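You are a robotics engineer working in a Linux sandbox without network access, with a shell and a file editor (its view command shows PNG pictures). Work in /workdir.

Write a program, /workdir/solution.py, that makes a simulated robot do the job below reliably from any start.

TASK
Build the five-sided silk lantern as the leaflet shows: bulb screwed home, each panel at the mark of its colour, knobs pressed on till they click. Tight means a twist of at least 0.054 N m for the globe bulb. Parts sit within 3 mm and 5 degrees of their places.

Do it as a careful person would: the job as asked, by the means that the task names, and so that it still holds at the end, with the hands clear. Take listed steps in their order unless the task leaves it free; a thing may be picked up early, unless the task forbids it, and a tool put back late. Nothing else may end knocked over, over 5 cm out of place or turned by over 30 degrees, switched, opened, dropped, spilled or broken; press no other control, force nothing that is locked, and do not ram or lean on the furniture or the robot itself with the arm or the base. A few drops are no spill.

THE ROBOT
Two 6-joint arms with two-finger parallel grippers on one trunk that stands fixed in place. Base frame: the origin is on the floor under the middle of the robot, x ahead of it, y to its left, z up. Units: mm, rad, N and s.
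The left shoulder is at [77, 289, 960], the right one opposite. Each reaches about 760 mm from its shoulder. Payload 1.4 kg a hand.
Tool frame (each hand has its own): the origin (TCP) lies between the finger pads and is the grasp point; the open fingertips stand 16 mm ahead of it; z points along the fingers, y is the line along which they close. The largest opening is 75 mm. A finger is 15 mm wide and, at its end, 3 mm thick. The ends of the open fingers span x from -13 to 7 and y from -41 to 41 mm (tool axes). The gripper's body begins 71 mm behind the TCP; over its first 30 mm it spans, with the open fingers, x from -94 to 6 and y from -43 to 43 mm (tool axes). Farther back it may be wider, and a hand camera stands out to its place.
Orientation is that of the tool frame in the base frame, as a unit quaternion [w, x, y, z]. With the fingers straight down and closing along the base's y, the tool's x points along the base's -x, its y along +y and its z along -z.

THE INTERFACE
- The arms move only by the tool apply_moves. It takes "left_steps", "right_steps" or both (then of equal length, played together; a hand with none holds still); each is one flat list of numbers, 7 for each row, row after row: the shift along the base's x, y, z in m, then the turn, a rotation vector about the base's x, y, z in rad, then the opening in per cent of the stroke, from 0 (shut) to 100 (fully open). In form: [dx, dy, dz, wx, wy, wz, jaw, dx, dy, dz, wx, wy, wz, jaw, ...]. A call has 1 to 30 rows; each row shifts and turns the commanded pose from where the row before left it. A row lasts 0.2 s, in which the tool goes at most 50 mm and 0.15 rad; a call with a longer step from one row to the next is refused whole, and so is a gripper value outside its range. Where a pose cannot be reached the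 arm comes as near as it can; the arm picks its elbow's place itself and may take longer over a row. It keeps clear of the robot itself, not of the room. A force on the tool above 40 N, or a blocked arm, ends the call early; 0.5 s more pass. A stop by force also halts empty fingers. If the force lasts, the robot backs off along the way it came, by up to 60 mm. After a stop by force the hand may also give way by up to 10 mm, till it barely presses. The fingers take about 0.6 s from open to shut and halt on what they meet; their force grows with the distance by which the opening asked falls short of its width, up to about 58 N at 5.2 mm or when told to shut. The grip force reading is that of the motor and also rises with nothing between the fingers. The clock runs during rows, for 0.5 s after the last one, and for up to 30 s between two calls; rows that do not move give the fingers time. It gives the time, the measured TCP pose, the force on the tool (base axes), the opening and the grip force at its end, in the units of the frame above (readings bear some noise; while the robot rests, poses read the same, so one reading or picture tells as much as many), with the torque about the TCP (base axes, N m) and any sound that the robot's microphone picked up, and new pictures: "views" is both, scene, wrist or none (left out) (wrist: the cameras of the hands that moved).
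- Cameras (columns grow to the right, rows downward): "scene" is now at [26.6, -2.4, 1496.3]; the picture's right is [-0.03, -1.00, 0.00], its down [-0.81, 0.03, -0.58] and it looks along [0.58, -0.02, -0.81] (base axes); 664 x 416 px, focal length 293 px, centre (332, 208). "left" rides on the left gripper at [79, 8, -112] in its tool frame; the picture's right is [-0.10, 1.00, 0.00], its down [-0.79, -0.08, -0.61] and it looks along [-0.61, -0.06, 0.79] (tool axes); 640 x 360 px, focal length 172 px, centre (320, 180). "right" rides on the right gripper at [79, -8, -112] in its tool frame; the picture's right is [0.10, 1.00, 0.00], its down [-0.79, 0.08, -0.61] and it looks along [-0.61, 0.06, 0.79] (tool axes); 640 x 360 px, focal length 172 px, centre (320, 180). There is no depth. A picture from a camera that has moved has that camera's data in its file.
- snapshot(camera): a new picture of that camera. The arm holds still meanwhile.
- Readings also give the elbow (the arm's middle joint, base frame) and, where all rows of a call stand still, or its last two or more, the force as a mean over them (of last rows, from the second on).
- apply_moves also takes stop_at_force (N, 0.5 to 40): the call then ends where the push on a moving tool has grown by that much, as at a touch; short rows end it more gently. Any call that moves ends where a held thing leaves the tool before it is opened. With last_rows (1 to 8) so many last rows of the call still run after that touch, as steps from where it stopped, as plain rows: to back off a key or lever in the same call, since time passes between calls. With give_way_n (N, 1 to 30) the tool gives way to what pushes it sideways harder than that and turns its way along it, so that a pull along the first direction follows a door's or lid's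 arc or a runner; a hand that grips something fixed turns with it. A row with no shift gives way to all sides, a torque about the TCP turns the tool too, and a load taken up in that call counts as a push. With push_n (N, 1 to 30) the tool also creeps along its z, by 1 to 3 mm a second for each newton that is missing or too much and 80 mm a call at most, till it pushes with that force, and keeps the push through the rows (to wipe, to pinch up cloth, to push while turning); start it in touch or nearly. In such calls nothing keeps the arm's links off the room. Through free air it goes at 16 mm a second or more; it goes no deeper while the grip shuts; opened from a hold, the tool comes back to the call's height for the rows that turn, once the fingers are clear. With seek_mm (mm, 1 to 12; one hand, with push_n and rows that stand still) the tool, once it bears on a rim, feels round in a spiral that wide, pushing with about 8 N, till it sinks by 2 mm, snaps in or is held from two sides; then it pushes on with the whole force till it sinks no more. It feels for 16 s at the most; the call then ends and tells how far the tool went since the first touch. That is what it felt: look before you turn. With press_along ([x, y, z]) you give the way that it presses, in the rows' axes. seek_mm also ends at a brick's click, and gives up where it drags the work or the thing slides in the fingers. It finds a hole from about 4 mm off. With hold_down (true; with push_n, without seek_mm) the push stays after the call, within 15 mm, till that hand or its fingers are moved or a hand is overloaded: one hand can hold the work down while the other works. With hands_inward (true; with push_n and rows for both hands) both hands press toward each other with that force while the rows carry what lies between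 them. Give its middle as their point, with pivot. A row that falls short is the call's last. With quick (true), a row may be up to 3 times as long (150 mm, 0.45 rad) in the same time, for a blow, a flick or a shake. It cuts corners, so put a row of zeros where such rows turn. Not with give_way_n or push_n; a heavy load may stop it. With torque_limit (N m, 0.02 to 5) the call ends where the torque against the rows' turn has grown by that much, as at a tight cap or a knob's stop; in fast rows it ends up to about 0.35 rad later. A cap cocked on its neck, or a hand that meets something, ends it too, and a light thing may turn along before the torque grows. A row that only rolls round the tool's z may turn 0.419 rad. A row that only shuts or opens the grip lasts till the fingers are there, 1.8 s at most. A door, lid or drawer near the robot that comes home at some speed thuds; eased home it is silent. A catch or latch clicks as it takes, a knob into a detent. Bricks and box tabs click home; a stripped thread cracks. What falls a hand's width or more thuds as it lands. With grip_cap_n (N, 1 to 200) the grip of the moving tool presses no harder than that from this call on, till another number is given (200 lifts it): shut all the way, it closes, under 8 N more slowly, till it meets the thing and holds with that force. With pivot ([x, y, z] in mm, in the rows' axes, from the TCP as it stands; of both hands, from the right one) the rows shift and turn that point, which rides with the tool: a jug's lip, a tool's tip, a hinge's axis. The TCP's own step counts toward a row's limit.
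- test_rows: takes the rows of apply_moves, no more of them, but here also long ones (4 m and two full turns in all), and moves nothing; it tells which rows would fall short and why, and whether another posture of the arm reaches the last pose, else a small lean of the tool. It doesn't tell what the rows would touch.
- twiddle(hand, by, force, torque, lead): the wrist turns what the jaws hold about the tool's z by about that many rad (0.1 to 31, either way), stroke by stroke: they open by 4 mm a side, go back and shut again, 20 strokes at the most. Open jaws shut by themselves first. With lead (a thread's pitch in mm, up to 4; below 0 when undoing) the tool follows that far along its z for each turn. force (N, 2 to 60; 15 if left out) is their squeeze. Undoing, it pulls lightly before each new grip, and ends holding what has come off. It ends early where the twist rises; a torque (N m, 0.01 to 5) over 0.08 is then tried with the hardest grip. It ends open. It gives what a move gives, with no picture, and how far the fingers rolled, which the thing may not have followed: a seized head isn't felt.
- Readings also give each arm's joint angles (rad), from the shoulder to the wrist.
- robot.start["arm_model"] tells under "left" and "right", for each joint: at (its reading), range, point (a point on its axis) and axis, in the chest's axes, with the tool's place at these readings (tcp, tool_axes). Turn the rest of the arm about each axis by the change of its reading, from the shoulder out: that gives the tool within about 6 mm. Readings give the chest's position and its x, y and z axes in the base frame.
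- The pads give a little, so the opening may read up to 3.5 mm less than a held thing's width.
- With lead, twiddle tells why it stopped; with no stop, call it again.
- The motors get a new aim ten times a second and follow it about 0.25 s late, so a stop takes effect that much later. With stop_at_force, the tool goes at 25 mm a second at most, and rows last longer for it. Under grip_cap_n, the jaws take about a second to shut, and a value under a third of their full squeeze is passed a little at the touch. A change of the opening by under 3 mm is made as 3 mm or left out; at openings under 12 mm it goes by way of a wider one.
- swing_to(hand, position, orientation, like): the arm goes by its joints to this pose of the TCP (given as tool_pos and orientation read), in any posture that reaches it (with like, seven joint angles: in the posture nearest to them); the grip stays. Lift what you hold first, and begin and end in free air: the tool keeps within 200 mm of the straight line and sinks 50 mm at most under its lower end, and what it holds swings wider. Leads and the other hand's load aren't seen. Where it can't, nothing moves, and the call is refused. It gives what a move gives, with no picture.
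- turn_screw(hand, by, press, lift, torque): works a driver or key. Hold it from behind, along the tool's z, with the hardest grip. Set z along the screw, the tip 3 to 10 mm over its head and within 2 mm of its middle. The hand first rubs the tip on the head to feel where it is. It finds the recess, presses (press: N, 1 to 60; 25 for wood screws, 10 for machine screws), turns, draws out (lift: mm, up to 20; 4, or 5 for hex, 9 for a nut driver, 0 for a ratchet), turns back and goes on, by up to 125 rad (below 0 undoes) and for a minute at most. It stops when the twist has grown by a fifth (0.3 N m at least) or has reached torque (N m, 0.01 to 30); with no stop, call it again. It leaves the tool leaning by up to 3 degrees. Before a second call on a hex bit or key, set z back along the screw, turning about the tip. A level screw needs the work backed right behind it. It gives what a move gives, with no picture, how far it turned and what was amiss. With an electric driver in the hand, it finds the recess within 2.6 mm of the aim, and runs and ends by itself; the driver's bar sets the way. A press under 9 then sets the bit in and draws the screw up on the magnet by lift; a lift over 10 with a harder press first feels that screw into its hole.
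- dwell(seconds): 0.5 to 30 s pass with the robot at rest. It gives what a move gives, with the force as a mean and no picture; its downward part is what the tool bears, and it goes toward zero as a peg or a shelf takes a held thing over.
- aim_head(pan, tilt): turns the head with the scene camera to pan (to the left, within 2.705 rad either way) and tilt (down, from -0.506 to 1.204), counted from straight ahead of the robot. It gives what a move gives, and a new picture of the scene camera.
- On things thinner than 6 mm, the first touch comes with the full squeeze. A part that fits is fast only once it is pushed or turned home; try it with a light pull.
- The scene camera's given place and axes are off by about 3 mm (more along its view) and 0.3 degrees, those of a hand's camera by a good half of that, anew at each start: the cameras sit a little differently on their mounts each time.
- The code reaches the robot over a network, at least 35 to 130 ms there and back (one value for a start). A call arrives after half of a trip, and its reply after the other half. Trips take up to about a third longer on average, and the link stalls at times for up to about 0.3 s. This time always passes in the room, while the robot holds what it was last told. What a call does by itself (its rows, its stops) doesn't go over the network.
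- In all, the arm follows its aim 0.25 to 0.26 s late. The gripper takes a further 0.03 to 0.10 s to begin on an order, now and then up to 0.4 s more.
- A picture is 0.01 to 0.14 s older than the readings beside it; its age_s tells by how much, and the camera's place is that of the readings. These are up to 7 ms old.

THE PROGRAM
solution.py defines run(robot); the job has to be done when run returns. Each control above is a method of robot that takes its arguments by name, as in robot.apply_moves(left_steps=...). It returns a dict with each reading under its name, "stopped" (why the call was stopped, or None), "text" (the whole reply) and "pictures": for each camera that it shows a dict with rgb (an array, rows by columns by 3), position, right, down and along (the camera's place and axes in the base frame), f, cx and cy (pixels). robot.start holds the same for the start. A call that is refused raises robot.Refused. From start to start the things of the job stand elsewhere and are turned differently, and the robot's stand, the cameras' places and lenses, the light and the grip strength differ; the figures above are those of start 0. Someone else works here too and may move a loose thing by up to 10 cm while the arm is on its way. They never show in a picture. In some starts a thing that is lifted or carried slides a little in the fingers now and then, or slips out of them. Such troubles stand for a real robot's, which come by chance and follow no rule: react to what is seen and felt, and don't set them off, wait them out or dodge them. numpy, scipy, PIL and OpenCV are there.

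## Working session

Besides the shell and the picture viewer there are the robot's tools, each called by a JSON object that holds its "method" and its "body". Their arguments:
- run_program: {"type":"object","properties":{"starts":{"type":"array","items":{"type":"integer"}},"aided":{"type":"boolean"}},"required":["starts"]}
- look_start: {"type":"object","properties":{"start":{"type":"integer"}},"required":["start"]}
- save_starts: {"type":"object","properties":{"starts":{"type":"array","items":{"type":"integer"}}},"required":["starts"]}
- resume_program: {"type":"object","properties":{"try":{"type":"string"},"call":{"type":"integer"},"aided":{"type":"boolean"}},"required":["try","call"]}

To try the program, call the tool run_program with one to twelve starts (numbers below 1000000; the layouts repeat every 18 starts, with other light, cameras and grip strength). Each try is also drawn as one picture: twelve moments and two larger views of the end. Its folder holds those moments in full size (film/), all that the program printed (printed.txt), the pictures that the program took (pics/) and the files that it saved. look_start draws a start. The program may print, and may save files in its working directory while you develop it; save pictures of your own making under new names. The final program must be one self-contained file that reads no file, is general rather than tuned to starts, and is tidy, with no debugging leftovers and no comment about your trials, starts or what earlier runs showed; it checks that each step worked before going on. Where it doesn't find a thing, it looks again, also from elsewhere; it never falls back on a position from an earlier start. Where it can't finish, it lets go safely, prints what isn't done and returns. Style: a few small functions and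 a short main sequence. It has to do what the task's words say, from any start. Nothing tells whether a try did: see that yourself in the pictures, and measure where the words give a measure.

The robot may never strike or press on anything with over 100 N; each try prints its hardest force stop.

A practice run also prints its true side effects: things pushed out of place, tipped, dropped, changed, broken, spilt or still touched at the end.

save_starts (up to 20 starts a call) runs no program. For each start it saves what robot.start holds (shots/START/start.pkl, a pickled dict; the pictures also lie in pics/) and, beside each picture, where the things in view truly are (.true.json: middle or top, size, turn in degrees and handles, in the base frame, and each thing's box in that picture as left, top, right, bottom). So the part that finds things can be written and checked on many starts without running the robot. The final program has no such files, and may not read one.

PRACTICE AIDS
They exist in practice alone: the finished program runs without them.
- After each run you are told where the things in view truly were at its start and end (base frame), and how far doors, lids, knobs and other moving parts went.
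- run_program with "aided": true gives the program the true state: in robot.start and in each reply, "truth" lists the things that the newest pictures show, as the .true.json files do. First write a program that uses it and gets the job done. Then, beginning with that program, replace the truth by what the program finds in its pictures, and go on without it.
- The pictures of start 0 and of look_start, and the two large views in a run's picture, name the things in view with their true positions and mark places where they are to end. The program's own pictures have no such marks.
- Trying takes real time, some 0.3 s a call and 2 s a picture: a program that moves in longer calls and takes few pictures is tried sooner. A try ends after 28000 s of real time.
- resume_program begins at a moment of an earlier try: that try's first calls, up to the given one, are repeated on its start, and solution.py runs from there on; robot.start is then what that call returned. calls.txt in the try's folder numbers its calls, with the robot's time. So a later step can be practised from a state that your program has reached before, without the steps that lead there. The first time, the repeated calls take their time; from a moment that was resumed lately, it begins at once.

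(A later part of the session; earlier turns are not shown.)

```bash
cd /workdir; cat src/p3*.py src/p4*.py
```

```text
# ---------------------------------------------------------------- the parts (origins on their undersides)

TABLE, DECK, SOCKET_TOP, HOLE_RADIUS = 740.0, 34.2, 60.0, 72.2
POST_HEIGHT, PIN_LENGTH, TENON_LENGTH = 111.7, 18.2, 14.0
PANEL_HEIGHT, RING_HEIGHT, GLOBE_HEIGHT, KNOB_HEIGHT = 110.0, 10.0, 44.5, 10.4
BULB_CAUGHT, BULB_HOME = 51.5, 46.0
KEY = np.array([[-5.4, -6.3, 0], [1.0, -6.3, 0], [8.35, 0, 0], [1.0, 6.3, 0], [-5.4, 6.3, 0]])


def corner(k):
    return turn(2, k * FIFTH) @ shift(HOLE_RADIUS, 0, DECK)


def side(k):
    """Frame in the middle between posts k and k + 1, with x along the side."""
    return turn(2, (k + 0.5) * FIFTH) @ shift(HOLE_RADIUS * math.cos(FIFTH / 2), 0, DECK) @ turn(2, math.pi / 2)


def base_shape():
    shape = Shape().face(polygon(5, 95.06, DECK), "wood")
    for k in range(5):
        shape.face(place(side(k), rectangle((-16, 16), (-16.6, -7.2))), "wood", cut_out=True, sides=(1, 2, 3))
        shape.face(place(corner(k), KEY), "wood", cut_out=True)
    shape.body(np.r_[polygon(5, 95.06), polygon(5, 95.06, DECK)]).body(np.r_[polygon(5, 106), polygon(5, 106, 16)])
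    return shape.turned((DECK, 18.5), (SOCKET_TOP + 1, 16))


def post_shape():
    shape, tip = Shape().cone((0, 11.3), (POST_HEIGHT, 11.3), "walnut", 4).rim(0, 11.3, "walnut", 56), POST_HEIGHT + PIN_LENGTH - 2.9
    shape.cone((POST_HEIGHT, 2.9), (tip, 2.9), "brass", 2).rim(POST_HEIGHT, 2.9, "brass", 16).ball(tip, 2.9, "brass")
    for groove, lip in itertools.product((-126, 126), (-1, 1)):
        strip = [[11.3, 0, 0], [11.3, lip, 0], [11.3, lip, POST_HEIGHT], [11.3, 0, POST_HEIGHT]]
        shape.face(place(turn(2, rad(groove + 12.8 * lip)), strip[::lip]), "walnut", 8, sides=[3])
    return shape.turned((-TENON_LENGTH, 6), (0, 6))


def ring_shape():
    shape = Shape().face(polygon(5, 93.0, RING_HEIGHT), "wood").face(polygon(5, 50.2, RING_HEIGHT), "wood", cut_out=True)
    band = [polygon(5, radius, z)[:2] for radius in (50.2, 93.0) for z in (0, RING_HEIGHT)]
    for k in range(5):
        shape.face(polygon(8, 3.9) + polygon(5, HOLE_RADIUS, RING_HEIGHT)[k], "wood", cut_out=True)
        shape.body(place(turn(2, k * FIFTH), np.vstack(band)))
    return shape


def bulb_shape():
    shape = Shape(plain=True).ball(GLOBE_HEIGHT, 20.5, "glass").cone((12.4, 9.9), (35, 18.1), "glass")
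    return shape.rim(12.4, 9.9, "glass").turned((0, 6.2), (12.4, 6.2))


def panel_rack_shape():
    shape = Shape().prism(rectangle((-46, 46), (-95.7, 95.7)), 23, "pine")
    for y, end in itertools.product(range(-72, 73, 36), spins(2)):
        shape.face(place(end, rectangle((36, 46), (y - 3, y + 3), 23)), "pine", cut_out=True, sides=(0, 2))
        shape.face(place(end, [[46, y - 3, 6], [46, y + 3, 6], [46, y + 3, 23], [46, y - 3, 23]]), "pine", cut_out=True, sides=(0, 1, 3))
    return shape


def gripper_shape(opening):
    """The fingers and the body of a hand, in the tool frame."""
    shape = Shape().body(box_corners((-96, 10), (-50, 50), (-200, -68)))
    for sign in (-1, 1):
        sections = [box_corners((back, 7), sign * (opening / 2 + np.array(faces)), [z])
                    for z, back, faces in ((17, -9, (1, 3)), (-10, -26, (2, 9)), (-70, -94, (6, 26)))]
        shape.body(np.vstack(sections[:2])).body(np.vstack(sections[1:]))
    return shape


def furniture_shape():
    """What stands round the work place, from the front left corner of the table's green top."""
    shape = Shape().body(box_corners((135, 700), (17, 600), (0, 122))).body(box_corners((290, 700), (60, 600), (0, 270)))
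    return shape.body(box_corners((355, 700), (-490, -1500), (0, 275))).body(box_corners((0, 355), (-960, -1500), (0, 110)))


BASE, POST, RING, BULB = base_shape(), post_shape(), ring_shape(), bulb_shape()
HOLDER = Shape(plain=True).prism(polygon(20, 25), 15, "gold", 9)
KNOB = Shape(plain=True).ball(KNOB_HEIGHT, 9.75, "gold").cone((0, 6.5), (7, 9.1), "gold", 1.5).rim(0, 6.5, "gold")
PANELS = {colour: Shape(plain=True).prism(rectangle((-37, 37), (-2, 2)), PANEL_HEIGHT, colour, 4)
          for colour in (*COLOURS, "silk")}
LEAFLET = Shape().face([[0, 0, 0], [0, -425, 0], [155, -425, 260], [155, 0, 260]], "white", 6)
LEAFLET_STAND = Shape().body([[x, y, z] for y in (5, -430) for x, z in ((-5, 0), (145, 265), (300, 0), (300, 265))])
TABLE_TOP = Shape().face(rectangle((0, 330), (-700, 0)), "wood", 6, cut_out=True, sides=(2, 3))
POST_RACK = Shape().prism(rectangle((-27.5, 27.5), (-115, 115)), 30, "pine")
PANEL_RACK = panel_rack_shape()
POST_BORES = [shift(0, 45 * k, 18) @ turn(2, math.pi) for k in range(2, -3, -1)]
PANEL_SLOTS = [shift(0, 36 * k, 6) for k in range(2, -3, -1)]
LYING_BULB = shift(z=5.5) @ turn(1, rad(70.5))

# How a sort of part is handled: tool poses in its frame; turns that leave it the same; the opening before the grip,
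# the width in it and the squeeze; how far it is lifted; the height over its seat at which it starts to go in; the tip
# that goes in first; and how far it may sit off in the fingers (mm and degrees in the tool's axes).
Kind = namedtuple("Kind", "grasps turns opening width squeeze lift entry tip slip")
BASES = Kind(hand_poses((0, 0, 55), range(0, 360, 12), range(0, 31, 10)), spins(1), 56, 31.5, 200, 0, 0, 0, None)
BULBS = Kind(np.array([grasp @ turn(2, rad(roll)) @ shift(z=-6) for roll in (0, -18, 18)
                       for grasp in hand_poses((0, 0, GLOBE_HEIGHT), [0], range(-70, 71, 10))]),
             spins(24), 54, 38.3, 25, 50, 8.5, 0.0, (2.5, 1.5, 2.5, 3, 4, 3))
POSTS = Kind(hand_poses((0, 0, 100), range(0, 360, 6), range(0, 41, 10)),
             spins(1), 36, 21.6, 200, 50, TENON_LENGTH, -TENON_LENGTH, (2.5, 1.5, 2.5, 0.7, 3, 1))
SILKS = Kind(np.concatenate([hand_poses((x, 0, 92), [0], range(-10, 51, 10)) for x in (0, -10, 10)]),
             spins(2), 20, 3.0, 200, 100, POST_HEIGHT, 0.0, (2.5, 1.5, 2.5, 0.7, 2.5, 0.7))
RINGS = Kind(np.array([side(0) @ shift(z=-DECK + 2 + 6 * abs(pose[2, 0])) @ pose @ shift(z=-16)
                       for pose in hand_poses((0, 0, 0), (0, 180), range(-20, 31, 10))]),
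             spins(5), 54, 33.6, 200, 40, PIN_LENGTH, 0.0, (1.5, 1.5, 1.5, 1.5, 1.5, 1.0))
KNOBS = Kind(hand_poses((0, 0, KNOB_HEIGHT), [0], range(-30, 41, 10)) @ shift(z=-10.5),
             spins(24), 34, 18.0, 200, 40, PIN_LENGTH - RING_HEIGHT, 0.0, (1.5, 1.5, 1.5, 1, 1, 0.1))


# ---------------------------------------------------------------- the arms

STIFFNESS = np.array([80, 80, 70, 12, 12, 10]) * 1e3
SLACK = np.array([[-7, -23, -19, -10, -9, -10], [7, 23, 12, 10, 9, 10]]) * 1e-3
BACKLASH = 2.2e-3
OFFSET_DOUBT = np.r_[np.radians([1.5, 2.0, 2.0, 3.0, 2.5, 2.5]), 5.0, 5.0, 4.0]
STROKE = 75.0


class Setback(Exception):
    """A step did not work out; if that is because a thing was not found at its place, this names it."""

    def __init__(self, text, astray=None):
        super().__init__(text)
        self.astray = astray


class Arm:
    """An arm, steered by joint angles; what its camera sees corrects the offsets of its joint readings."""

    def __init__(self, robot, name):
        self.robot, self.name, self.side = robot, name, 1 if name == "left" else -1
        self.offsets, self.doubt = np.zeros(9), np.diag(np.r_[OFFSET_DOUBT, np.zeros(6)] ** 2)
        self.q = self.watched = self.held = self.hold = self.hold_doubt = None
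        self.read(robot.start)
        self.aim, self.push, self.jaw, self.adrift = self.q, 0.0, STROKE, True
        self.mount = inv(self.pose) @ Picture(robot.start["pictures"][name]).pose

    def read(self, reply):
        value = {key[len(self.name) + 1:]: v for key, v in reply.items() if key.startswith(self.name)}
        q = np.array(value["joint angles"])[JOINTS]
        q += np.linalg.pinv(jacobian(self.side, q)[:3]) @ (value["tool_pos"] - forward(self.side, q)[:3, 3])
        if self.q is not None:
            q[0] = np.clip(self.q[0], q[0] - BACKLASH, q[0] + BACKLASH)
            moved = np.minimum(np.abs(q - self.q), 0.5)
            self.doubt += np.diag(np.r_[0.01 * moved + 0.0007, np.full(3, 2.0 * moved.max()), np.zeros(6)] ** 2)
        self.q, self.opening, self.reply, self.picture = q, value["opening"], reply, None
        self.force, self.twist = np.array(value.get("mean force", value["wrist_force"])), value["wrist_torque"][2]

    @property
    def pose(self):
        return shift(*self.offsets[6:]) @ forward(self.side, self.q + self.offsets[:6])

    @property
    def grips(self):
        """Whether the opening is that of the part that should be in the fingers."""
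        return abs(self.opening - self.held.kind.width) < min(3.0, self.held.kind.width / 2)

    def posture(self, pose):
        return inverse(self.side, shift(*-self.offsets[6:]) @ pose) - self.offsets[:6]

    def play(self, aims, jaw=None, rest=1, **options):
        """Send postures as rows, split where they are too far apart, and then some rows of rest."""
        self.jaw = min(self.jaw if jaw is None else jaw, STROKE)
        aims = [self.aim, *np.clip(aims, LIMITS[0], LIMITS[1])]
        aims += aims[-1:] * rest
        rows = [[*twist * [1e-3, 1e-3, 1e-3, 1, 1, 1], self.jaw / STROKE * 100]
                for a, b in zip(aims, aims[1:]) for twist in self.steps(a, b)]
        self.aim = aims[-1]
        for first in range(0, len(rows), 30):
            steps = {self.name + "_steps": np.ravel(rows[first:first + 30]).tolist()}
            self.read(self.robot.apply_moves(**steps, **options))
            if self.reply["stopped"] or "out of reach" in self.reply["text"]:
                self.aim, self.push, self.adrift = self.q, 0.0, True
                raise Setback("the %s arm was stopped: %s" % (self.name, self.reply["stopped"] or "out of reach"))

    def steps(self, a, b):
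        for count in itertools.count(1):
            poses = forward(self.side, np.linspace(a, b, count + 1))
            twists = np.array([twist_to(*pair) for pair in zip(poses, poses[1:])])
            if np.all(np.linalg.norm(twists.reshape(-1, 2, 3), axis=2) < [48, 0.14]):
                return twists

    def swing(self, q):
        """Go to a posture in a way that also tells the robot afresh where it is meant to be."""
        pose = forward(self.side, q)
        x, y, z, w = Rotation.from_matrix(pose[:3, :3]).as_quat()
        self.read(self.robot.swing_to(hand=self.name, position=pose[:3, 3].tolist(), orientation=[w, x, y, z],
                                      like=np.insert(q, 2, 0.0).tolist()))
        self.aim, self.push, self.adrift = q, 0.0, False

    def follow(self, postures, push=0.0, **options):
        """Pass through the postures, leading each joint by its friction, and bearing down with a push (N)."""
        give = -jacobian(self.side, self.q)[2] / STIFFNESS
        aims, lead, last = [], np.clip(self.aim - self.q - self.push * give, *(1.3 * SLACK)), self.q
        for q, force in zip(postures, np.linspace(self.push, push, 4)[1:].tolist() + [push] * len(postures)):
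            step = q - last
            least = SLACK * np.interp(np.abs(step), (0.003, 0.015), (0.55, 0.9))
            lead = np.where(step > 3e-4, np.maximum(lead, least[1]), np.where(step < -3e-4, np.minimum(lead, least[0]), lead))
            aims.append(q + lead + force * give)
            last = q
        aims[-1], self.push = last + lead + push * give, push
        self.play(aims, **options)

    def glide(self, goal, step=15.0, **options):
        """Move the tool along a straight line."""
        start = self.pose
        twist = twist_to(start, goal)
        count = int(max(np.linalg.norm(twist[:3]), 250 * np.linalg.norm(twist[3:])) / step) + 1
        self.follow([self.posture(nudged(start, twist * (k + 1) / count)) for k in range(count)], **options)

    def aside(self, twists, point):
        """Postures that shift a point sideways and turn it about the vertical, with the light joints alone."""
        joints = [0, 3, 4, 5]
        weights = np.array([1, 1, 0.1, 15, 15, 60])
        postures = np.tile(self.q, (len(twists), 1))
        postures[:, joints] += np.linalg.lstsq((self.sway(point)[:, joints].T * weights).T, (twists * weights).T, None)[0].T
        return postures

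    def settle(self, goal, within=0.7, tip=np.zeros(3), tries=4, by_dip=False):
        """Repeat small sideways corrections until a point that rides with the tool is over its goal, or would dip onto it."""
        for _ in range(tries):
            miss, arc = twist_to(self.pose @ shift(*tip), goal @ shift(*tip)), self.sway(place(self.pose, tip))[:, 1]
            miss -= miss[2] * (arc / arc[2] if by_dip else np.eye(6)[2])
            if np.linalg.norm(miss[:2]) < within and abs(miss[5]) < 0.015 * within:
                return
            self.follow(self.aside(miss[None], place(self.pose, tip)))

    def dip(self, depth):
        """Lower or raise the tool by the shoulder alone; friction keeps the other joints just where they are."""
        goal, aim, self.push = self.pose[2, 3] - depth, self.q + 0.3 * (self.aim - self.q), 0.0
        aim[1] = self.q[1] + (0.02 if depth > 0 else -0.014)
        for _ in range(3):
            aim[1] += (goal - self.pose[2, 3]) / jacobian(self.side, self.q)[2, 1]
            self.play(np.linspace(self.aim, aim, 4)[1:])
            if (self.pose[2, 3] - goal) * np.sign(depth) < 1.5 or self.force[2] * np.sign(depth) > 3.5:
                return

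    def stir(self, goal, tip, radius, yaw, push):
        """Bear down lightly and move the tip round its goal in widening loops, so that it finds its hole."""
        phase = np.linspace(0, 1, 28)
        size = np.abs(np.sin(math.pi * phase ** 1.5)) ** 0.7
        loops = np.c_[radius * np.sin(22 * phase), radius * np.sin(17 * phase + 1), np.zeros((28, 3)), yaw * np.sin(13 * phase)]
        miss = twist_to(self.pose @ shift(*tip), goal @ shift(*tip)) * [1, 1, 0, 0, 0, 1]
        self.follow(self.aside(miss + size[:, None] * loops, place(self.pose, tip)), push)

    def bear(self, push):
        self.follow([self.q] * 4, push, rest=2)

    def grip(self, opening, **options):
        self.play([self.aim], jaw=opening, rest=4, **options)

    def look(self):
        """The picture of the hand's camera, with the solids of the hand that block its view."""
        self.picture = self.picture or Picture(self.robot.snapshot(camera=self.name)["pictures"][self.name])
        self.picture.pose = self.pose @ self.mount
        if self.held:
            self.held.pose = self.pose @ self.hold
        return self.picture, gripper_shape(self.opening + 1).solids(self.pose, 1.0)

    def sway(self, point):
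        """How a change of the offsets moves a frame at this point that rides with the tool."""
        rates = np.c_[jacobian(self.side, self.q + self.offsets[:6]), np.eye(6, 3)]
        return np.r_[rates[:3] + np.cross(rates[3:].T, point - self.pose[:3, 3]).T, rates[3:]]

    def watch(self, thing):
        """Let the Kalman filter follow this thing beside the offsets; gives the doubt of its pose as the hand sees it."""
        if thing is self.watched:
            self.doubt[9:, 9:] += 0.04 * thing.doubt
        else:
            self.watched, self.doubt = thing, block_diag(self.doubt[:9, :9], thing.doubt)
        self.shows = np.c_[-self.sway(thing.pose[:3, 3]), np.eye(6)]
        return self.shows @ self.doubt @ self.shows.T

    def learn(self, fit):
        """Share a fit's surprise between the offsets and the watched thing's pose, which is returned."""
        total, before = self.shows @ self.doubt @ self.shows.T, self.pose
        gain = self.doubt @ self.shows.T @ np.linalg.inv(total)
        self.offsets = self.offsets + gain[:9] @ twist_to(self.watched.pose, fit.pose)
        self.doubt = self.doubt - gain @ (total - fit.covariance) @ gain.T
        return self.pose @ inv(before) @ fit.pose
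```

```bash
cd /workdir; cat src/p5*.py src/p6*.py src/p7*.py
```

```text
# ---------------------------------------------------------------- the room, and ways through it

# Balls that cover an arm: the link that carries each, its centre there and its radius.
ARM_BALLS = np.array([[2, 120, 0, 60, 40], [2, 185, 0, 60, 40], [3, 0, 0, 0, 42], [4, 35, 0, 0, 34], [4, -20, 0, 0, 34],
                      [6, -44, 0, -135, 38], [6, 35, 0, -122, 26], [6, 84, 0, -120, 28],
                      *[[6, x, y, -92, 24] for x in (-74, -44, -14) for y in (-28, 28)]])
# Sections of a finger: height in the tool frame, thickness, and where its back edge is.
FINGER = ((14.5, 3, -6), (8, 4.5, -9), (0, 6, -14), (-10, 8.5, -21), (-20, 12, -32), (-32, 17, -45), (-48, 23, -62))
# The robot keeps these wider balls off its trunk.
GUARD_BALLS = np.array([[3, 0, 0, 0, 50], [4, -15, 0, 0, 34], [6, 83, 0, -118, 30],
                        *[[6, x, sign * y, z, r] for sign in (-1, 1)
                          for x, y, z, r in ((-11, 39, -49, 34), (-70, 31, -65, 42), (0, 22, 14, 18))]])
TRUNK = Shape().body(box_corners((-300, 160), (-430, 430), (600, 860)))
for y in (-300, 300):
    TRUNK.body(np.r_[polygon(12, 58, 800), polygon(12, 58, 1015)] + [60, y, 0])


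# How far a thing may be from where it is thought to be: mm and degrees, along and about its own level axes.
FIRM, LOOSE = (0.7, 0.7, 0.05, 0.02, 0.02, 0.4), (4, 4, 0.1, 0.05, 0.05, 2)


class Thing:
    """Something in the room. It may stand on another thing; a part also has a kind, and is seated once built in."""

    def __init__(self, name, shape, pose, play=LOOSE, kind=None, on=None):
        self.name, self.shape, self.pose, self.play, self.kind, self.on = name, shape, pose, play, kind, on
        self.seated, self.clarity, self.blanks = False, 0.0, []

    @property
    def doubt(self):
        return spread(self.play, upright(self.pose[:3, 3], heading(self.pose[:3, 1]) - math.pi / 2))


def arm_balls(opening, load=()):
    """Balls that cover an arm with its fingers, and the points of a load in the tool frame."""
    fingers = [[6, x, sign * (opening + thick) / 2, z, thick / 2]
               for z, thick, back in FINGER for x in np.linspace(back, 6 - thick / 2, 3) for sign in (-1, 1)]
    return np.array([*ARM_BALLS, *fingers, *[[6, *point, 2] for point in load]])


def carried(arm, postures, balls, offsets):
    """Centres and radii of an arm's balls in these postures."""
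    frames = np.stack(links(arm.side, postures + offsets[:6]), -3)[..., balls[:, 0].astype(int), :3, :]
    return np.einsum("...ij,...j", frames, np.c_[balls[:, 1:4], np.ones(len(balls))]) + offsets[6:], balls[:, 4]


def bulk(arm):
    """The room that an arm takes up, and needs for going down."""
    centres, radii = carried(arm, arm.q, arm_balls(arm.opening), arm.offsets)
    points = np.vstack([centres + (radii[:, None] + 10) * way for way in (*np.eye(3), *-np.eye(3))])
    return Thing("arm", Shape().body(np.r_[points, points - 140 * UP]), np.eye(4))


class Room:
    """The two arms, of which one works while the other is parked or looks on, the loose things and the furniture."""

    def __init__(self, robot):
        self.robot, self.things, self.furniture = robot, [], []
        self.left, self.right = self.arms = Arm(robot, "left"), Arm(robot, "right")
        self.parked = set()

    def other(self, arm):
        return self.left if arm is self.right else self.right

    def lookers(self, arm):
        return [looker for looker in (self.other(arm), arm) if looker.name not in self.parked]

    def add(self, *details, **more):
        self.things.append(Thing(*details, **more))
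        return self.things[-1]

    def family(self, thing):
        return [thing] + [rider for other in self.things if other.on is thing for rider in self.family(other)]

    def whole(self, thing, members=None):
        return Group(*[(member.shape, inv(thing.pose) @ member.pose) for member in members or self.family(thing)])

    def move(self, thing, pose):
        change = pose @ inv(thing.pose)
        for member in self.family(thing):
            member.pose = change @ member.pose

    def solids(self, *but):
        return [solid for thing in self.things if thing not in but for solid in thing.shape.solids(thing.pose, 0.7)]

    def see(self, arm, thing):
        """Find a thing near its place in the hand's picture; that corrects both its pose and the arm's."""
        picture, hand = arm.look()
        firm = [member for member in self.family(thing) if member is thing or member.play[3] < 2.5]
        fit = locate([(picture, hand + self.solids(*firm))], self.whole(thing, firm), thing.pose, arm.watch(thing))
        if fit.good:
            self.move(thing, arm.learn(fit))
        return fit.good

    def see_held(self, arm):
        """Follow the held part's pose in the fingers; a jump is believed only where it suits the picture much better."""
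        (pictures, hands), part = zip(*[looker.look() for looker in self.lookers(arm)]), arm.held
        views = [(picture, sum(hands, self.solids(part))) for picture in pictures]
        doubt = spread(part.kind.slip, arm.pose, part.pose)
        fit = max(Fit(views, part.shape, part.pose, doubt / 12, reaches=(2.5, 2, 1.5)),
                  locate(views, part.shape, part.pose, doubt, tries=3),
                  key=lambda fit: fit.share - 0.04 * min(np.linalg.norm(twist_to(fit.pose, part.pose)), 3))
        if fit.share > 0.35:
            arm.hold, arm.hold_doubt = inv(arm.pose) @ fit.pose, fit.covariance
        return fit.share > 0.35

    def clearance(self, arm, postures, opening, load=(), but=(), also=()):
        """For each posture, the gap between the arm and all else; the fingertips may come down to the table."""
        centres, radii = carried(arm, postures, arm_balls(opening, load), arm.offsets)
        gaps = centres[..., 2] - TABLE + np.where(radii < 4, 12, 0)
        for thing in (*self.things, *self.furniture, *also):
            if thing not in but and thing is not arm.held:
                gaps = np.minimum(gaps, thing.shape.distance(thing.pose, centres))
        guards, widths = carried(arm, postures, GUARD_BALLS, np.zeros(9))
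        return np.minimum((gaps - radii).min(-1), (TRUNK.distance(np.eye(4), guards) - widths).min(-1))

    def cost(self, arm, tools, opening, care=4.0, **obstacles):
        """How awkward tool poses are: leaning, near a joint's limit or near things; infinite where impossible."""
        postures = arm.posture(tools)
        cost = 1 + tools[..., 2, 2] + (0.06 / np.maximum(leeway(postures) - 0.05, 1e-6)) ** 2
        fair = cost < 6
        if fair.any():
            cost[fair] += (care / np.maximum(self.clearance(arm, postures[fair], opening, **obstacles), 1e-6)) ** 2
        return np.where(cost < 12, cost, np.inf)

    def route(self, arm, goal, margin):
        """Postures that lead to the goal posture past everything, from a roadmap that is checked as needed."""
        load = place(arm.hold, arm.held.shape.filling()) if arm.held else ()
        opening = max(arm.opening, 0 if arm.held else arm.jaw)
        also, ends = [bulk(looker) for looker in self.lookers(arm) if looker is not arm], np.array([arm.q, goal])
        at_ends = self.clearance(arm, ends, opening, load, also=also) - 1.5

        def free(postures):
            allowed = (at_ends + 2.5 * margin * np.abs(postures[:, None] - ends).max(-1)).min(1)
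            return self.clearance(arm, postures, opening, load, also=also) > np.minimum(allowed, margin)

        random, nodes = np.random.default_rng(0), ends
        blocked = set()
        for scatter in (0.0, 0.12, 0.25, 0.4, 0.6):
            fresh = ends[0] + random.uniform(-0.1, 1.1, (150, 1)) * (goal - ends[0]) + random.normal(0, scatter, (150, 6))
            fresh = fresh[leeway(fresh) > 0.05][:150 * (scatter > 0)]
            nodes = np.r_[nodes, fresh[free(fresh)]] if len(fresh) else nodes
            lengths = np.linalg.norm((nodes[:, None] - nodes) * [1, 1, 1, 0.5, 0.5, 0.25], axis=2) + 0.15
            for _ in range(80):
                for a, b in blocked:
                    lengths[a, b] = lengths[b, a] = np.inf
                before, path = dijkstra(lengths, indices=1, return_predecessors=True)[1], [0]
                while path[-1] != 1 and before[path[-1]] >= 0:
                    path.append(before[path[-1]])
                if path[-1] != 1:
                    break
                bad = [(a, b) for a, b in zip(path, path[1:])
                       if not free(np.linspace(nodes[a], nodes[b], int(lengths[a, b] / 0.025))).all()]
                if not bad:
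                    return nodes[path[1:]]
                blocked.update(bad)
        return None

    def go(self, arm, pose, jaw=None):
        """Take the tool to a pose in free air, with the other arm out of the way."""
        self.park(self.other(arm))
        self.travel(arm, pose, jaw)

    def park(self, arm):
        if arm.name not in self.parked:
            self.travel(arm, hand_pose((225, 470 * arm.side, 990), 0))
            self.parked.add(arm.name)

    def travel(self, arm, pose, jaw=None):
        arm.jaw, goal = arm.jaw if jaw is None else jaw, arm.posture(pose)
        if arm.adrift:
            arm.swing(arm.q)
        for margin in (16.0, 8.0) if leeway(goal) > 0 else ():
            path = self.route(arm, goal, margin)
            if path is not None:
                self.parked.discard(arm.name)
                return arm.follow([q for q in path for _ in range(2)][:-1])
        raise Setback("no way for the %s arm" % arm.name)


# ---------------------------------------------------------------- finding the parts

AWAY = upright((5000, 0, TABLE))
CLEAR = {"base": 0.25, "ring": 0.35, "panel rack": 0.05, "post rack": 0.12, "bulb": 0.25, "holder": 0.12, "knob": 0.5}


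def stock(room):
    """Enter all the things of the job, as yet far away."""
    room.base = room.add("base", BASE, AWAY, FIRM, BASES)
    room.ring = room.add("ring", RING, AWAY, kind=RINGS)
    rack = room.add("panel rack", PANEL_RACK, AWAY)
    room.panels = [room.add("panel", PANELS["silk"], AWAY @ slot, (3, 1, 0.3, 3, 0.2, 1), SILKS, rack) for slot in PANEL_SLOTS]
    rack = room.add("post rack", POST_RACK, AWAY)
    room.posts = [room.add("post", POST, AWAY @ bore, (1, 1, 0.3, 2, 2, 1), POSTS, rack) for bore in POST_BORES]
    room.bulb = room.add("bulb", BULB, AWAY @ LYING_BULB, (5, 5, 0.2, 0.1, 0.5, 8), BULBS)
    room.holder = room.add("holder", HOLDER, AWAY)
    room.knobs = [room.add("knob", KNOB, AWAY, kind=KNOBS) for _ in range(5)]


def missing(room):
    return [thing for thing in room.things if thing.on is None and thing.pose[0, 3] > 2000]


def head_picture(room, pan=0.0, tilt=1.0):
    for arm in room.arms:
        room.park(arm)
    return Picture(room.robot.aim_head(pan=pan, tilt=tilt)["pictures"]["scene"])


def best_fit(picture, shape, poses, others=()):
    """The best pose near any of these, and how clearly the shape shows there."""
    found = []
    for pose in poses:
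        fit = locate([(picture, others)], shape, pose, spread((5, 5, 0.1, 0.05, 0.05, 4)), 0.7, 2)
        outline = shape.outline(fit.pose, picture.eye, others)
        found.append((fit.pose, fit.share * scores(picture, outline, fit.pose[:3, 3], np.zeros((1, 6)), (1.5, 2.5))[0]))
    return max(found, key=lambda pair: pair[1])


def find_table(room, picture):
    """Find the leaflet, and from it the table's corner and the furniture."""
    cells = [upright((x, y, TABLE), rad(yaw)) for x in range(350, 900, 100) for y in range(50, 750, 100)
             for yaw in range(-18, 19, 6)]
    leaflet, _ = best_fit(picture, LEAFLET, scan(picture, LEAFLET, cells, 10)[:4])
    room.table = locate([(picture, ())], TABLE_TOP, leaflet @ shift(-342, 25), spread((12, 15, 0.1, 0.05, 0.05, 2))).pose
    room.furniture += [Thing("leaflet", LEAFLET_STAND, leaflet), Thing("furniture", furniture_shape(), room.table)]


def table_gaps(room, points, but=()):
    """How far points on the table are from its edges and from other things."""
    x, y, _ = np.moveaxis(place(inv(room.table), points), -1, 0)
    gaps = [thing.shape.distance(thing.pose, points + 8 * UP) for thing in room.things + room.furniture if thing not in but]
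    return np.min([*gaps, x + 22, 18 - y], 0)


def spot(room, thing, picture, hand=()):
    """Search the free part of the work place for a thing, but for places where a hand has looked in vain."""
    def allowed(cell, shifts):
        points = place(cell, np.mean(thing.shape.corners, 0)) * [1, 1, 0] + TABLE * UP + shifts
        fresh = [np.linalg.norm(points - blank, axis=1) > 15 for blank in thing.blanks]
        return np.all([table_gaps(room, points, room.family(thing)) > 12, *fresh], 0)

    rest = shift(*-thing.pose[:2, 3]) @ thing.pose
    yaws = range(0, 360, 12) if rest[2, 2] < 0.9 else [0] if thing.shape in (KNOB, HOLDER) else range(-35, 36, 7)
    shape, others = room.whole(thing), [*hand, *room.solids(*room.family(thing))]
    cells = [upright(place(room.table, (x, y, -TABLE)), rad(yaw)) @ rest
             for x in range(30, 400, 100) for y in range(-30, -1000, -100) for yaw in yaws]
    step = 4 if np.ptp(thing.shape.corners) < 100 else 8
    pose, thing.clarity = best_fit(picture, shape, scan(picture, shape, cells, step, others, allowed)[:5], others)
    if thing.clarity > CLEAR[thing.name]:
        room.move(thing, pose)
    return thing.clarity > CLEAR[thing.name]


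def colour_votes(picture, patches):
    """How much each patch of points looks like each of the five colours."""
    pixels = picture.pixels(np.array(patches))
    return np.array([picture.likeness(LAYER[colour], pixels).mean(1) for colour in COLOURS]).T


def matched(votes):
    return [COLOURS[k] for k in linear_sum_assignment(np.sqrt(votes), maximize=True)[1]]


def survey(room):
    picture = head_picture(room)
    find_table(room, picture)
    stock(room)
    for thing in missing(room):
        spot(room, thing, picture)


# ---------------------------------------------------------------- choosing an arm and a grasp

STAND_OFF, HOVER, DETOUR = 55.0, 28.0, 2.5
Move = namedtuple("Move", "cost arm grasp start end")


def holding_costs(room, arm, part, poses, grasps, lift):
    """How awkward it is to take or leave a part, for each of its poses and each grasp."""
    kind, tools = part.kind, poses[:, None] @ grasps
    costs = np.zeros(tools.shape[:2])
    yielding = [panel for panel in room.panels if kind is SILKS and not panel.seated]
    for poses, opening, most in ((raised(tools, lift), kind.width, np.inf), (tools, kind.opening, np.inf),
                                 (tools, kind.width, np.inf), (tools @ shift(z=-STAND_OFF), kind.opening, np.inf),
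                                 (raised(tools, lift + 20), kind.width, 3.0)):
        fair = np.isfinite(costs)
        costs[fair] += np.minimum(room.cost(arm, poses[fair], opening, but=[part, *yielding]), most) / 4
    return costs


def best_move(room, part, start, ends, entry=0.0):
    """The least awkward way to take a part from its pose to one of the ends in one grasp, or in the one it is held in."""
    moves, kind, holders = [], part.kind, [arm for arm in room.arms if arm.held is part]
    ends = (np.reshape(ends, (-1, 1, 4, 4)) @ kind.turns).reshape(-1, 4, 4)
    for arm in holders or room.arms:
        grasps = inv(arm.hold)[None] if holders else kind.grasps
        picks = np.zeros((1, 1)) if holders else holding_costs(room, arm, part, start @ kind.turns, grasps, kind.lift)
        puts = holding_costs(room, arm, part, ends, grasps, entry + 8)
        costs = picks.min(0) + puts.min(0)
        k = costs.argmin()
        moves.append(Move(costs[k], arm, grasps[k], start @ kind.turns[picks[:, k].argmin()], ends[puts[:, k].argmin()]))
    return min(moves, key=lambda move: move.cost)


def stops(room, part):
    """Poses in which a part can be left to be taken anew: turned where it stands, or where both arms reach it."""
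    if part.on:
        return [part.pose @ turn(2, rad(angle)) for angle in (-90, -60, 60, 90) if part.kind is POSTS]
    points = box_corners(range(230, 520, 20), range(-160, 300, 20), [TABLE])
    points = points[table_gaps(room, points, [part]) > np.ptp(part.shape.corners) / 2 + 25]
    points = sorted(points, key=lambda point: np.linalg.norm(point - shoulder(-1)))[:6:3]
    rest = shift(*-part.pose[:3, 3] * [1, 1, 0]) @ part.pose
    middle = place(rest, np.mean(part.shape.corners, 0))
    return [upright((*point[:2], 0), rad(yaw)) @ shift(*-middle[:2]) @ rest
            for point in points for yaw in range(0, 360, 60 if part.kind is BULBS else 360)]


def next_move(room, part, seats):
    """The move to a seat if one grasp will do, else the move to a stop on the way."""
    direct = best_move(room, part, part.pose, seats, part.kind.entry)
    ways = [(direct.cost, direct)]
    for stop in stops(room, part) if direct.cost > DETOUR + 1 else []:
        first = best_move(room, part, part.pose, stop)
        ways.append((DETOUR + first.cost + best_move(room, part, stop, seats, part.kind.entry).cost, first))
    cost, move = min(ways, key=lambda way: way[0])
    if cost == np.inf:
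        raise Setback("no grasp takes the %s to its place" % part.name)
    return move, move is direct


def work_place(room):
    """Where the base can be slid to so that the right arm reaches all its sides and the left all its corners."""
    here = room.base.pose[:3, 3]
    points = np.r_[[here], box_corners(range(280, 560, 8), range(-220, 120, 8), [TABLE])]
    right, left = (np.linalg.norm(points[:, :2] - shoulder(side)[:2], axis=1) for side in (-1, 1))
    costs = np.maximum(right - 345, 0) + 0.7 * np.maximum(left - 510, 0) + 0.1 * np.linalg.norm(points - here, axis=1)
    for point in points[costs.argsort()]:
        facing = heading(shoulder(-1) - point) - heading(room.base.pose[:3, 0])
        swing = min((wrapped(facing + rad(angle), FIFTH) for angle in (-27, 27)), key=abs)
        poses = [nudged(room.base.pose, share * np.r_[point - here, 0, 0, swing]) for share in (0.4, 0.7, 1.0)]
        rim = place(np.array(poses), np.vstack([np.linspace(*polygon(5, 106)[[k - 1, k]], 9) for k in range(5)]))
        if np.all(table_gaps(room, rim, [room.base]).min(1) > [4, 8, 12]):
            return poses[-1]
    return room.base.pose
```

```bash
cd /workdir; cat src/p8*.py src/p9*.py
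```

```text
# ---------------------------------------------------------------- handling the parts

SEATED = (0.7, 0.7, 1.0, 1.2, 1.2, 0.5)


def sight(room, arm, thing):
    if not room.see(arm, thing):
        raise Setback("the %s is not where it was" % thing.name, thing)


def view(room, arm, point, distance, yaws=range(0, 360, 15)):
    """Take a hand to where its camera looks down on a point."""
    tools = hand_poses(point, yaws, range(0, 41, 10)) @ shift(z=-distance)
    room.go(arm, tools[room.cost(arm, tools, arm.opening, 20.0).argmin()])


def look_on(room, arm):
    """A hand sees its panel only edge on: bring the other one to where it sees the face, and what lies below."""
    other, part = room.other(arm), arm.held
    angles, downs, distances = box_corners(np.radians([*range(-45, 46, 15), *range(135, 226, 15)]), (0.2, 0.6), (190, 240)).T
    eyes = place(part.pose, np.c_[np.sin(angles), np.cos(angles), downs] * (distances / np.hypot(1, downs))[:, None])
    tools = hand_poses((0, 0, 0), range(0, 360, 15), range(0, 51, 10))
    tools = np.array([shift(*eye) for eye in eyes])[:, None] @ tools @ shift(*-other.mount[:3, 3])
    points = place(inv(tools), place(part.pose, box_corners((-45, 0, 45), [0], (-110, -40, 30, 110))))
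    ahead = place(inv(other.mount), points)
    blocked = hidden(points.reshape(-1, 3), other.mount[:3, 3], gripper_shape(other.opening).solids(np.eye(4), 3))
    seen = np.all(np.abs(ahead[..., :2]) < ahead[..., 2:] * [1.6, 0.95], -1) & ~blocked.reshape(points.shape[:-1])
    costs = 8 * (1 - seen.mean(-1)) + (2 * np.sin(angles) ** 2 + distances / 100)[:, None]
    fair = seen.mean(-1) > 0.7
    costs = costs[fair] + room.cost(other, tools[fair], other.opening, 30.0, also=[bulk(arm)])
    if np.isfinite(costs).any():
        room.travel(other, tools[fair][costs.argmin()])


def close_in(room, arm, part, grasp):
    """Bring the open hand to a grasp, given in the part's frame, looking at the part on the way."""
    room.go(arm, part.pose @ grasp @ shift(z=-STAND_OFF), part.kind.opening)
    for distance in (38.0, 0.0):
        if part.on:
            sight(room, arm, part.on)
        if part.kind is SILKS:
            room.see(arm, part)
        else:
            sight(room, arm, part)
        goal = part.pose @ grasp @ shift(z=-distance)
        arm.glide(goal, 12 if distance else 6)
        arm.settle(goal, 1.5 if distance else 1.0)


def take(room, part, move):
    arm, kind = move.arm, part.kind
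    part.pose = move.start
    close_in(room, arm, part, move.grasp)
    error = twist_to(np.eye(4), inv(part.pose @ move.grasp) @ arm.pose)
    arm.grip(0, grip_cap_n=kind.squeeze)
    arm.held, arm.hold = part, inv(move.grasp @ nudged(np.eye(4), error * [1, 0, 1, 0, 1, 0]))
    if not arm.grips:
        arm.held = None
        raise Setback("the fingers missed the %s" % part.name)


def let_go(arm):
    part = arm.held
    part.pose, arm.held = arm.pose @ arm.hold, None
    arm.grip(part.kind.opening)
    arm.glide(arm.pose @ shift(z=-STAND_OFF))


def lift(room, arm):
    arm.glide(raised(arm.pose, arm.held.kind.lift), 10)
    arm.held.on = None
    if not arm.grips:
        raise Setback("the %s slipped out" % arm.held.name)
    if arm.held.kind is not SILKS:
        room.see_held(arm)


def take_aim(room, arm, host):
    """See afresh where the host is, and how the part sits in the fingers."""
    for looker in room.lookers(arm) if host else ():
        looker.picture = None
        sight(room, looker, host)
    if not (arm.grips and room.see_held(arm)):
        raise Setback("the %s slipped" % arm.held.name)


def height(arm, seat):
    return place(inv(seat), (arm.pose @ arm.hold)[:3, 3])[2]


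def feel_tip(arm, seat):
    """The held part's tip rests on its seat's rim: correct the part's pose in the way that the picture left open."""
    part = arm.pose @ arm.hold
    rates = np.r_[UP, np.cross(part[:3, 2] * arm.held.kind.tip, UP)]
    leaning = arm.hold_doubt @ rates
    gap = np.clip(arm.held.kind.entry - height(arm, seat), -3, 3)
    arm.hold = inv(arm.pose) @ nudged(part, 0.8 * gap * leaning / (rates @ leaning))


def enter(room, arm, host, at):
    """Peck at the seat with the held part, each time where its way in most likely is, until its tip goes in."""
    kind, spots = arm.held.kind, box_corners(np.arange(-5, 5.1, 0.5), np.arange(-5, 5.1, 0.5), [0])
    across = (inv(host.pose @ at) @ arm.pose)[:3, 1]
    belief = np.exp(-((spots ** 2).sum(1) + (spots @ across) ** 2) / 7)
    for peck in range(16):
        if peck % 4 == 0:
            arm.glide(raised(host.pose @ at, kind.entry + 6) @ inv(arm.hold), 6)
            take_aim(room, arm, host)
        seat, tip = host.pose @ at, place(arm.hold, kind.tip * UP)
        arm.settle(seat @ shift(*spots[belief.argmax()] + kind.entry * UP) @ inv(arm.hold), 0.6, tip, 7, True)
        arm.dip(height(arm, seat) - kind.entry + 2)
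        arm.dip(6)
        if height(arm, seat) < kind.entry - 4.5:
            return
        feel_tip(arm, seat)
        landing = place(inv(seat) @ arm.pose @ arm.hold, kind.tip * UP)
        belief *= 1 - 0.85 * np.exp(-((spots - landing)[:, :2] ** 2).sum(1) / 1.5)
        arm.dip(height(arm, seat) - kind.entry - 3)
    raise Setback("the %s does not go in" % arm.held.name)


def sink(arm, seat):
    """Lower the held part all the way into its seat, stirring where it catches."""
    for _ in range(8):
        before = height(arm, seat)
        arm.glide(raised(seat, max(before - 30, -2)) @ inv(arm.hold), 6)
        if height(arm, seat) < 2 or before - 2 < height(arm, seat) < 5:
            return
        if np.linalg.norm(twist_to(seat, arm.pose @ arm.hold)[:2]) > 7:
            break
        if height(arm, seat) > before - 2:
            arm.stir(raised(seat, before) @ inv(arm.hold), np.zeros(3), 3, rad(2), 4)
    raise Setback("the %s does not go home" % arm.held.name)


def put(room, arm, host, at, entry):
    """Carry the held part to a pose in the host's frame, or in the room's if there is no host, and set it in."""
    def tool(up, aside=0.0):
        return raised((host.pose if host else np.eye(4)) @ at, entry + up) @ shift(y=aside) @ inv(arm.hold)

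    hovers = [(HOVER, 0), *itertools.product((HOVER, 19, 10), (-22, 22))]
    best = np.argmin(room.cost(arm, np.array([tool(*hover) for hover in hovers]), arm.opening) + [0, 1, 1, 2, 2, 3, 3])
    room.go(arm, tool(*hovers[best]))
    if arm.held.kind is SILKS:
        look_on(room, arm)
    take_aim(room, arm, host)
    arm.settle(tool(*hovers[best]), 1.5)
    if host:
        enter(room, arm, host, at)
    sink(arm, tool(-entry) @ arm.hold)


def swivel(arm, end):
    """Turn the held part where it stands."""
    arm.glide(raised(end, 1.5) @ inv(arm.hold), 20)
    arm.settle(raised(end, 1.5) @ inv(arm.hold), 1.0)


def bring(room, part, host, seats):
    """Take a part to the handiest of these seats on the host, leaving it on the way if need be; the hand keeps hold of it."""
    for _ in range(3):
        move, direct = next_move(room, part, host.pose @ seats)
        arm, at = move.arm, inv(host.pose) @ move.end
        if not arm.held:
            take(room, part, move)
        if direct:
            lift(room, arm)
            put(room, arm, host, at, part.kind.entry)
            return arm, at
        if part.on:
            swivel(arm, move.end)
        else:
            lift(room, arm)
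            put(room, arm, None, move.end, 0.0)
        let_go(arm)
    raise Setback("the %s cannot be taken to its place" % part.name)


def nestle(arm):
    arm.bear(3.0)
    arm.bear(0.0)


def press(arm):
    """Press the held knob down harder and harder until it clicks."""
    for push in range(8, 37, 4):
        arm.bear(push)
        if "click" in arm.reply["text"]:
            return arm.bear(0.0)
    arm.bear(0.0)
    raise Setback("the knob does not click")


def build_in(room, part, host, seats, finish=nestle):
    """Set a part into one of the seats, let go of it, and see that it stays there."""
    arm, at = bring(room, part, host, np.array(seats))
    finish(arm)
    let_go(arm)
    part.on, part.play = host, SEATED
    sight(room, arm, room.base)
    part.pose = host.pose @ at
    sight(room, arm, part)
    if np.linalg.norm(twist_to(host.pose @ at, part.pose).reshape(2, 3) / [[3.0], [rad(5)]], axis=1).max() > 1:
        raise Setback("the %s is not home" % part.name)
    part.pose, part.seated = host.pose @ at, True


# ---------------------------------------------------------------- the steps of the leaflet

def get_bearings(room):
    """Let each hand look at the base, which shows how far off its readings are, and read the colours of the marks."""
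    votes, patch = 0, box_corners(range(-12, 13, 4), (-14, -12, -10), [0])
    for arm in room.arms:
        view(room, arm, place(room.base.pose, DECK * UP), 130)
        sight(room, arm, room.base)
        votes += colour_votes(arm.look()[0], [place(room.base.pose @ side(k), patch) for k in range(5)])
    room.marks = matched(votes)


def slide_base(room):
    """Slide the base by its socket to where both arms can work on it."""
    base, goal = room.base, work_place(room)
    if np.abs(twist_to(base.pose, goal) * [1, 1, 0, 0, 0, 170]).max() < 15:
        return
    move = best_move(room, base, base.pose, goal)
    take(room, base, move)
    for _ in range(3):
        move.arm.glide(goal @ inv(move.arm.hold), 8, push=-8.0)
    move.arm.bear(0.0)
    let_go(move.arm)
    base.pose, base.play = upright((*base.pose[:2, 3], TABLE), heading(base.pose[:3, 0])), (*LOOSE[:5], 12)
    sight(room, move.arm, base)
    base.play = FIRM


def set_bulb(room):
    build_in(room, room.bulb, room.base, [shift(z=BULB_CAUGHT)])


def screw_bulb(room):
    """Turn the bulb stroke by stroke, with a grip so light that it slips before the thread could strip."""
    bulb, arm = room.bulb, room.right
    middle = heading(bulb.pose[:3, 3] - shoulder(arm.side))

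    def tool(angle):
        return hand_pose(place(room.base.pose, (BULB_CAUGHT - 2 + GLOBE_HEIGHT) * UP), middle + rad(angle))

    room.go(arm, raised(tool(0), STAND_OFF), BULBS.opening)
    sight(room, arm, room.base)
    arm.glide(tool(0), 8)
    for stroke in range(8):
        arm.follow([arm.posture(tool(angle)) for angle in range(-80 * (stroke > 0), 81, 16)])
        arm.settle(tool(80), 1.0)
        arm.grip(0, grip_cap_n=8 if stroke < 6 else 12)
        twists = []
        for angle in range(80, -80, -16):
            arm.follow([arm.posture(tool(angle - part)) for part in (5, 11, 16)], rest=2)
            twists.append(arm.twist)
            if len(twists) > 1 and min(twists[-2:]) > 0.09:
                arm.grip(BULBS.opening)
                arm.glide(raised(arm.pose, STAND_OFF))
                bulb.pose = room.base.pose @ shift(z=BULB_HOME)
                return sight(room, arm, bulb)
        arm.grip(BULBS.opening)
    raise Setback("the bulb does not get tight")


def vacant(room, host, seats):
    taken = [thing.pose[:3, 3] for thing in room.things if thing.seated]
    return [at for at in seats if np.linalg.norm(taken - (host.pose @ at)[:3, 3], axis=1).min() > 6]


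def set_post(room):
    """Set the next post of the rack into the farthest empty hole."""
    holes = vacant(room, room.base, [corner(k) for k in range(5)])
    farthest = max(holes, key=lambda at: np.linalg.norm((room.base.pose @ at)[:3, 3] - shoulder(-1)))
    build_in(room, next(post for post in room.posts if not post.seated), room.base, [farthest])


def read_colours(room):
    rack, arm = room.panels[0].on, room.right
    yaw = round(math.degrees(heading(rack.pose[:3, 0])))
    view(room, arm, place(rack.pose, (0, 0, 110)), 70, yaw + np.array([-50, -40, -30, 30, 40, 50]))
    sight(room, arm, rack)
    for panel in room.panels:
        room.see(arm, panel)
    patch = box_corners(range(-32, 33, 4), [0], (100, 104, 108))
    votes = colour_votes(arm.look()[0], [place(panel.pose, patch) for panel in room.panels])
    for panel, colour in zip(room.panels, matched(votes)):
        panel.name, panel.shape = colour + " panel", PANELS[colour]


def set_panel(room):
    panel = next(panel for panel in room.panels if not panel.seated)
    build_in(room, panel, room.base, [side(room.marks.index(panel.name.split()[0]))])


def set_ring(room):
    build_in(room, room.ring, room.base, [shift(z=DECK + POST_HEIGHT)])


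def set_knob(room):
    """Press the knob that has most room round it on the pin that suits it best."""
    def space(knob):
        return (knob in [arm.held for arm in room.arms], knob not in missing(room),
                table_gaps(room, knob.pose[None, :3, 3], [knob])[0])

    knob = max((knob for knob in room.knobs if not knob.seated), key=space)
    if knob in missing(room):
        search(room, knob)
    pins = vacant(room, room.ring, [shift(*point) for point in polygon(5, HOLE_RADIUS, RING_HEIGHT)])
    build_in(room, knob, room.ring, pins, press)


# ---------------------------------------------------------------- setbacks, and the main sequence

def search(room, thing):
    """Look for a thing with the head, and then with the hands from several places over the table."""
    if spot(room, thing, head_picture(room)):
        return
    for x, y in ((230, 180), (230, 0), (380, 250), (230, -180), (380, -100), (330, -380)):
        arm = room.left if y >= 0 else room.right
        view(room, arm, (x, y, TABLE), 170)
        if spot(room, thing, *arm.look()):
            return
    raise Setback("the %s is nowhere to be seen" % thing.name)


def back_off(room):
    """Take the hands out of what they were at, and note what they have lost."""
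    for arm in room.arms:
        if arm.adrift:
            arm.swing(arm.q)
        if arm.held and not arm.grips:
            arm.held.on, arm.held.pose, arm.held = None, AWAY, None
        if arm.name not in room.parked:
            arm.grip(arm.jaw if arm.held else max(arm.jaw, arm.opening + 12))
            arm.glide(raised(arm.pose, 20) if arm.held else arm.pose @ shift(z=-20))


def persist(room, step):
    """Do a step, and after a setback find anew what was astray and try again."""
    for tries_left in range(3, -1, -1):
        try:
            return step(room)
        except Setback as setback:
            if not tries_left:
                raise
            print("Trying again, as", setback)
            back_off(room)
            thing = setback.astray
            if thing and thing.on is None:
                search(room, thing)


STEPS = [get_bearings, slide_base, set_bulb, screw_bulb, *[set_post] * 5, read_colours, *[set_panel] * 5, set_ring, *[set_knob] * 5]
```

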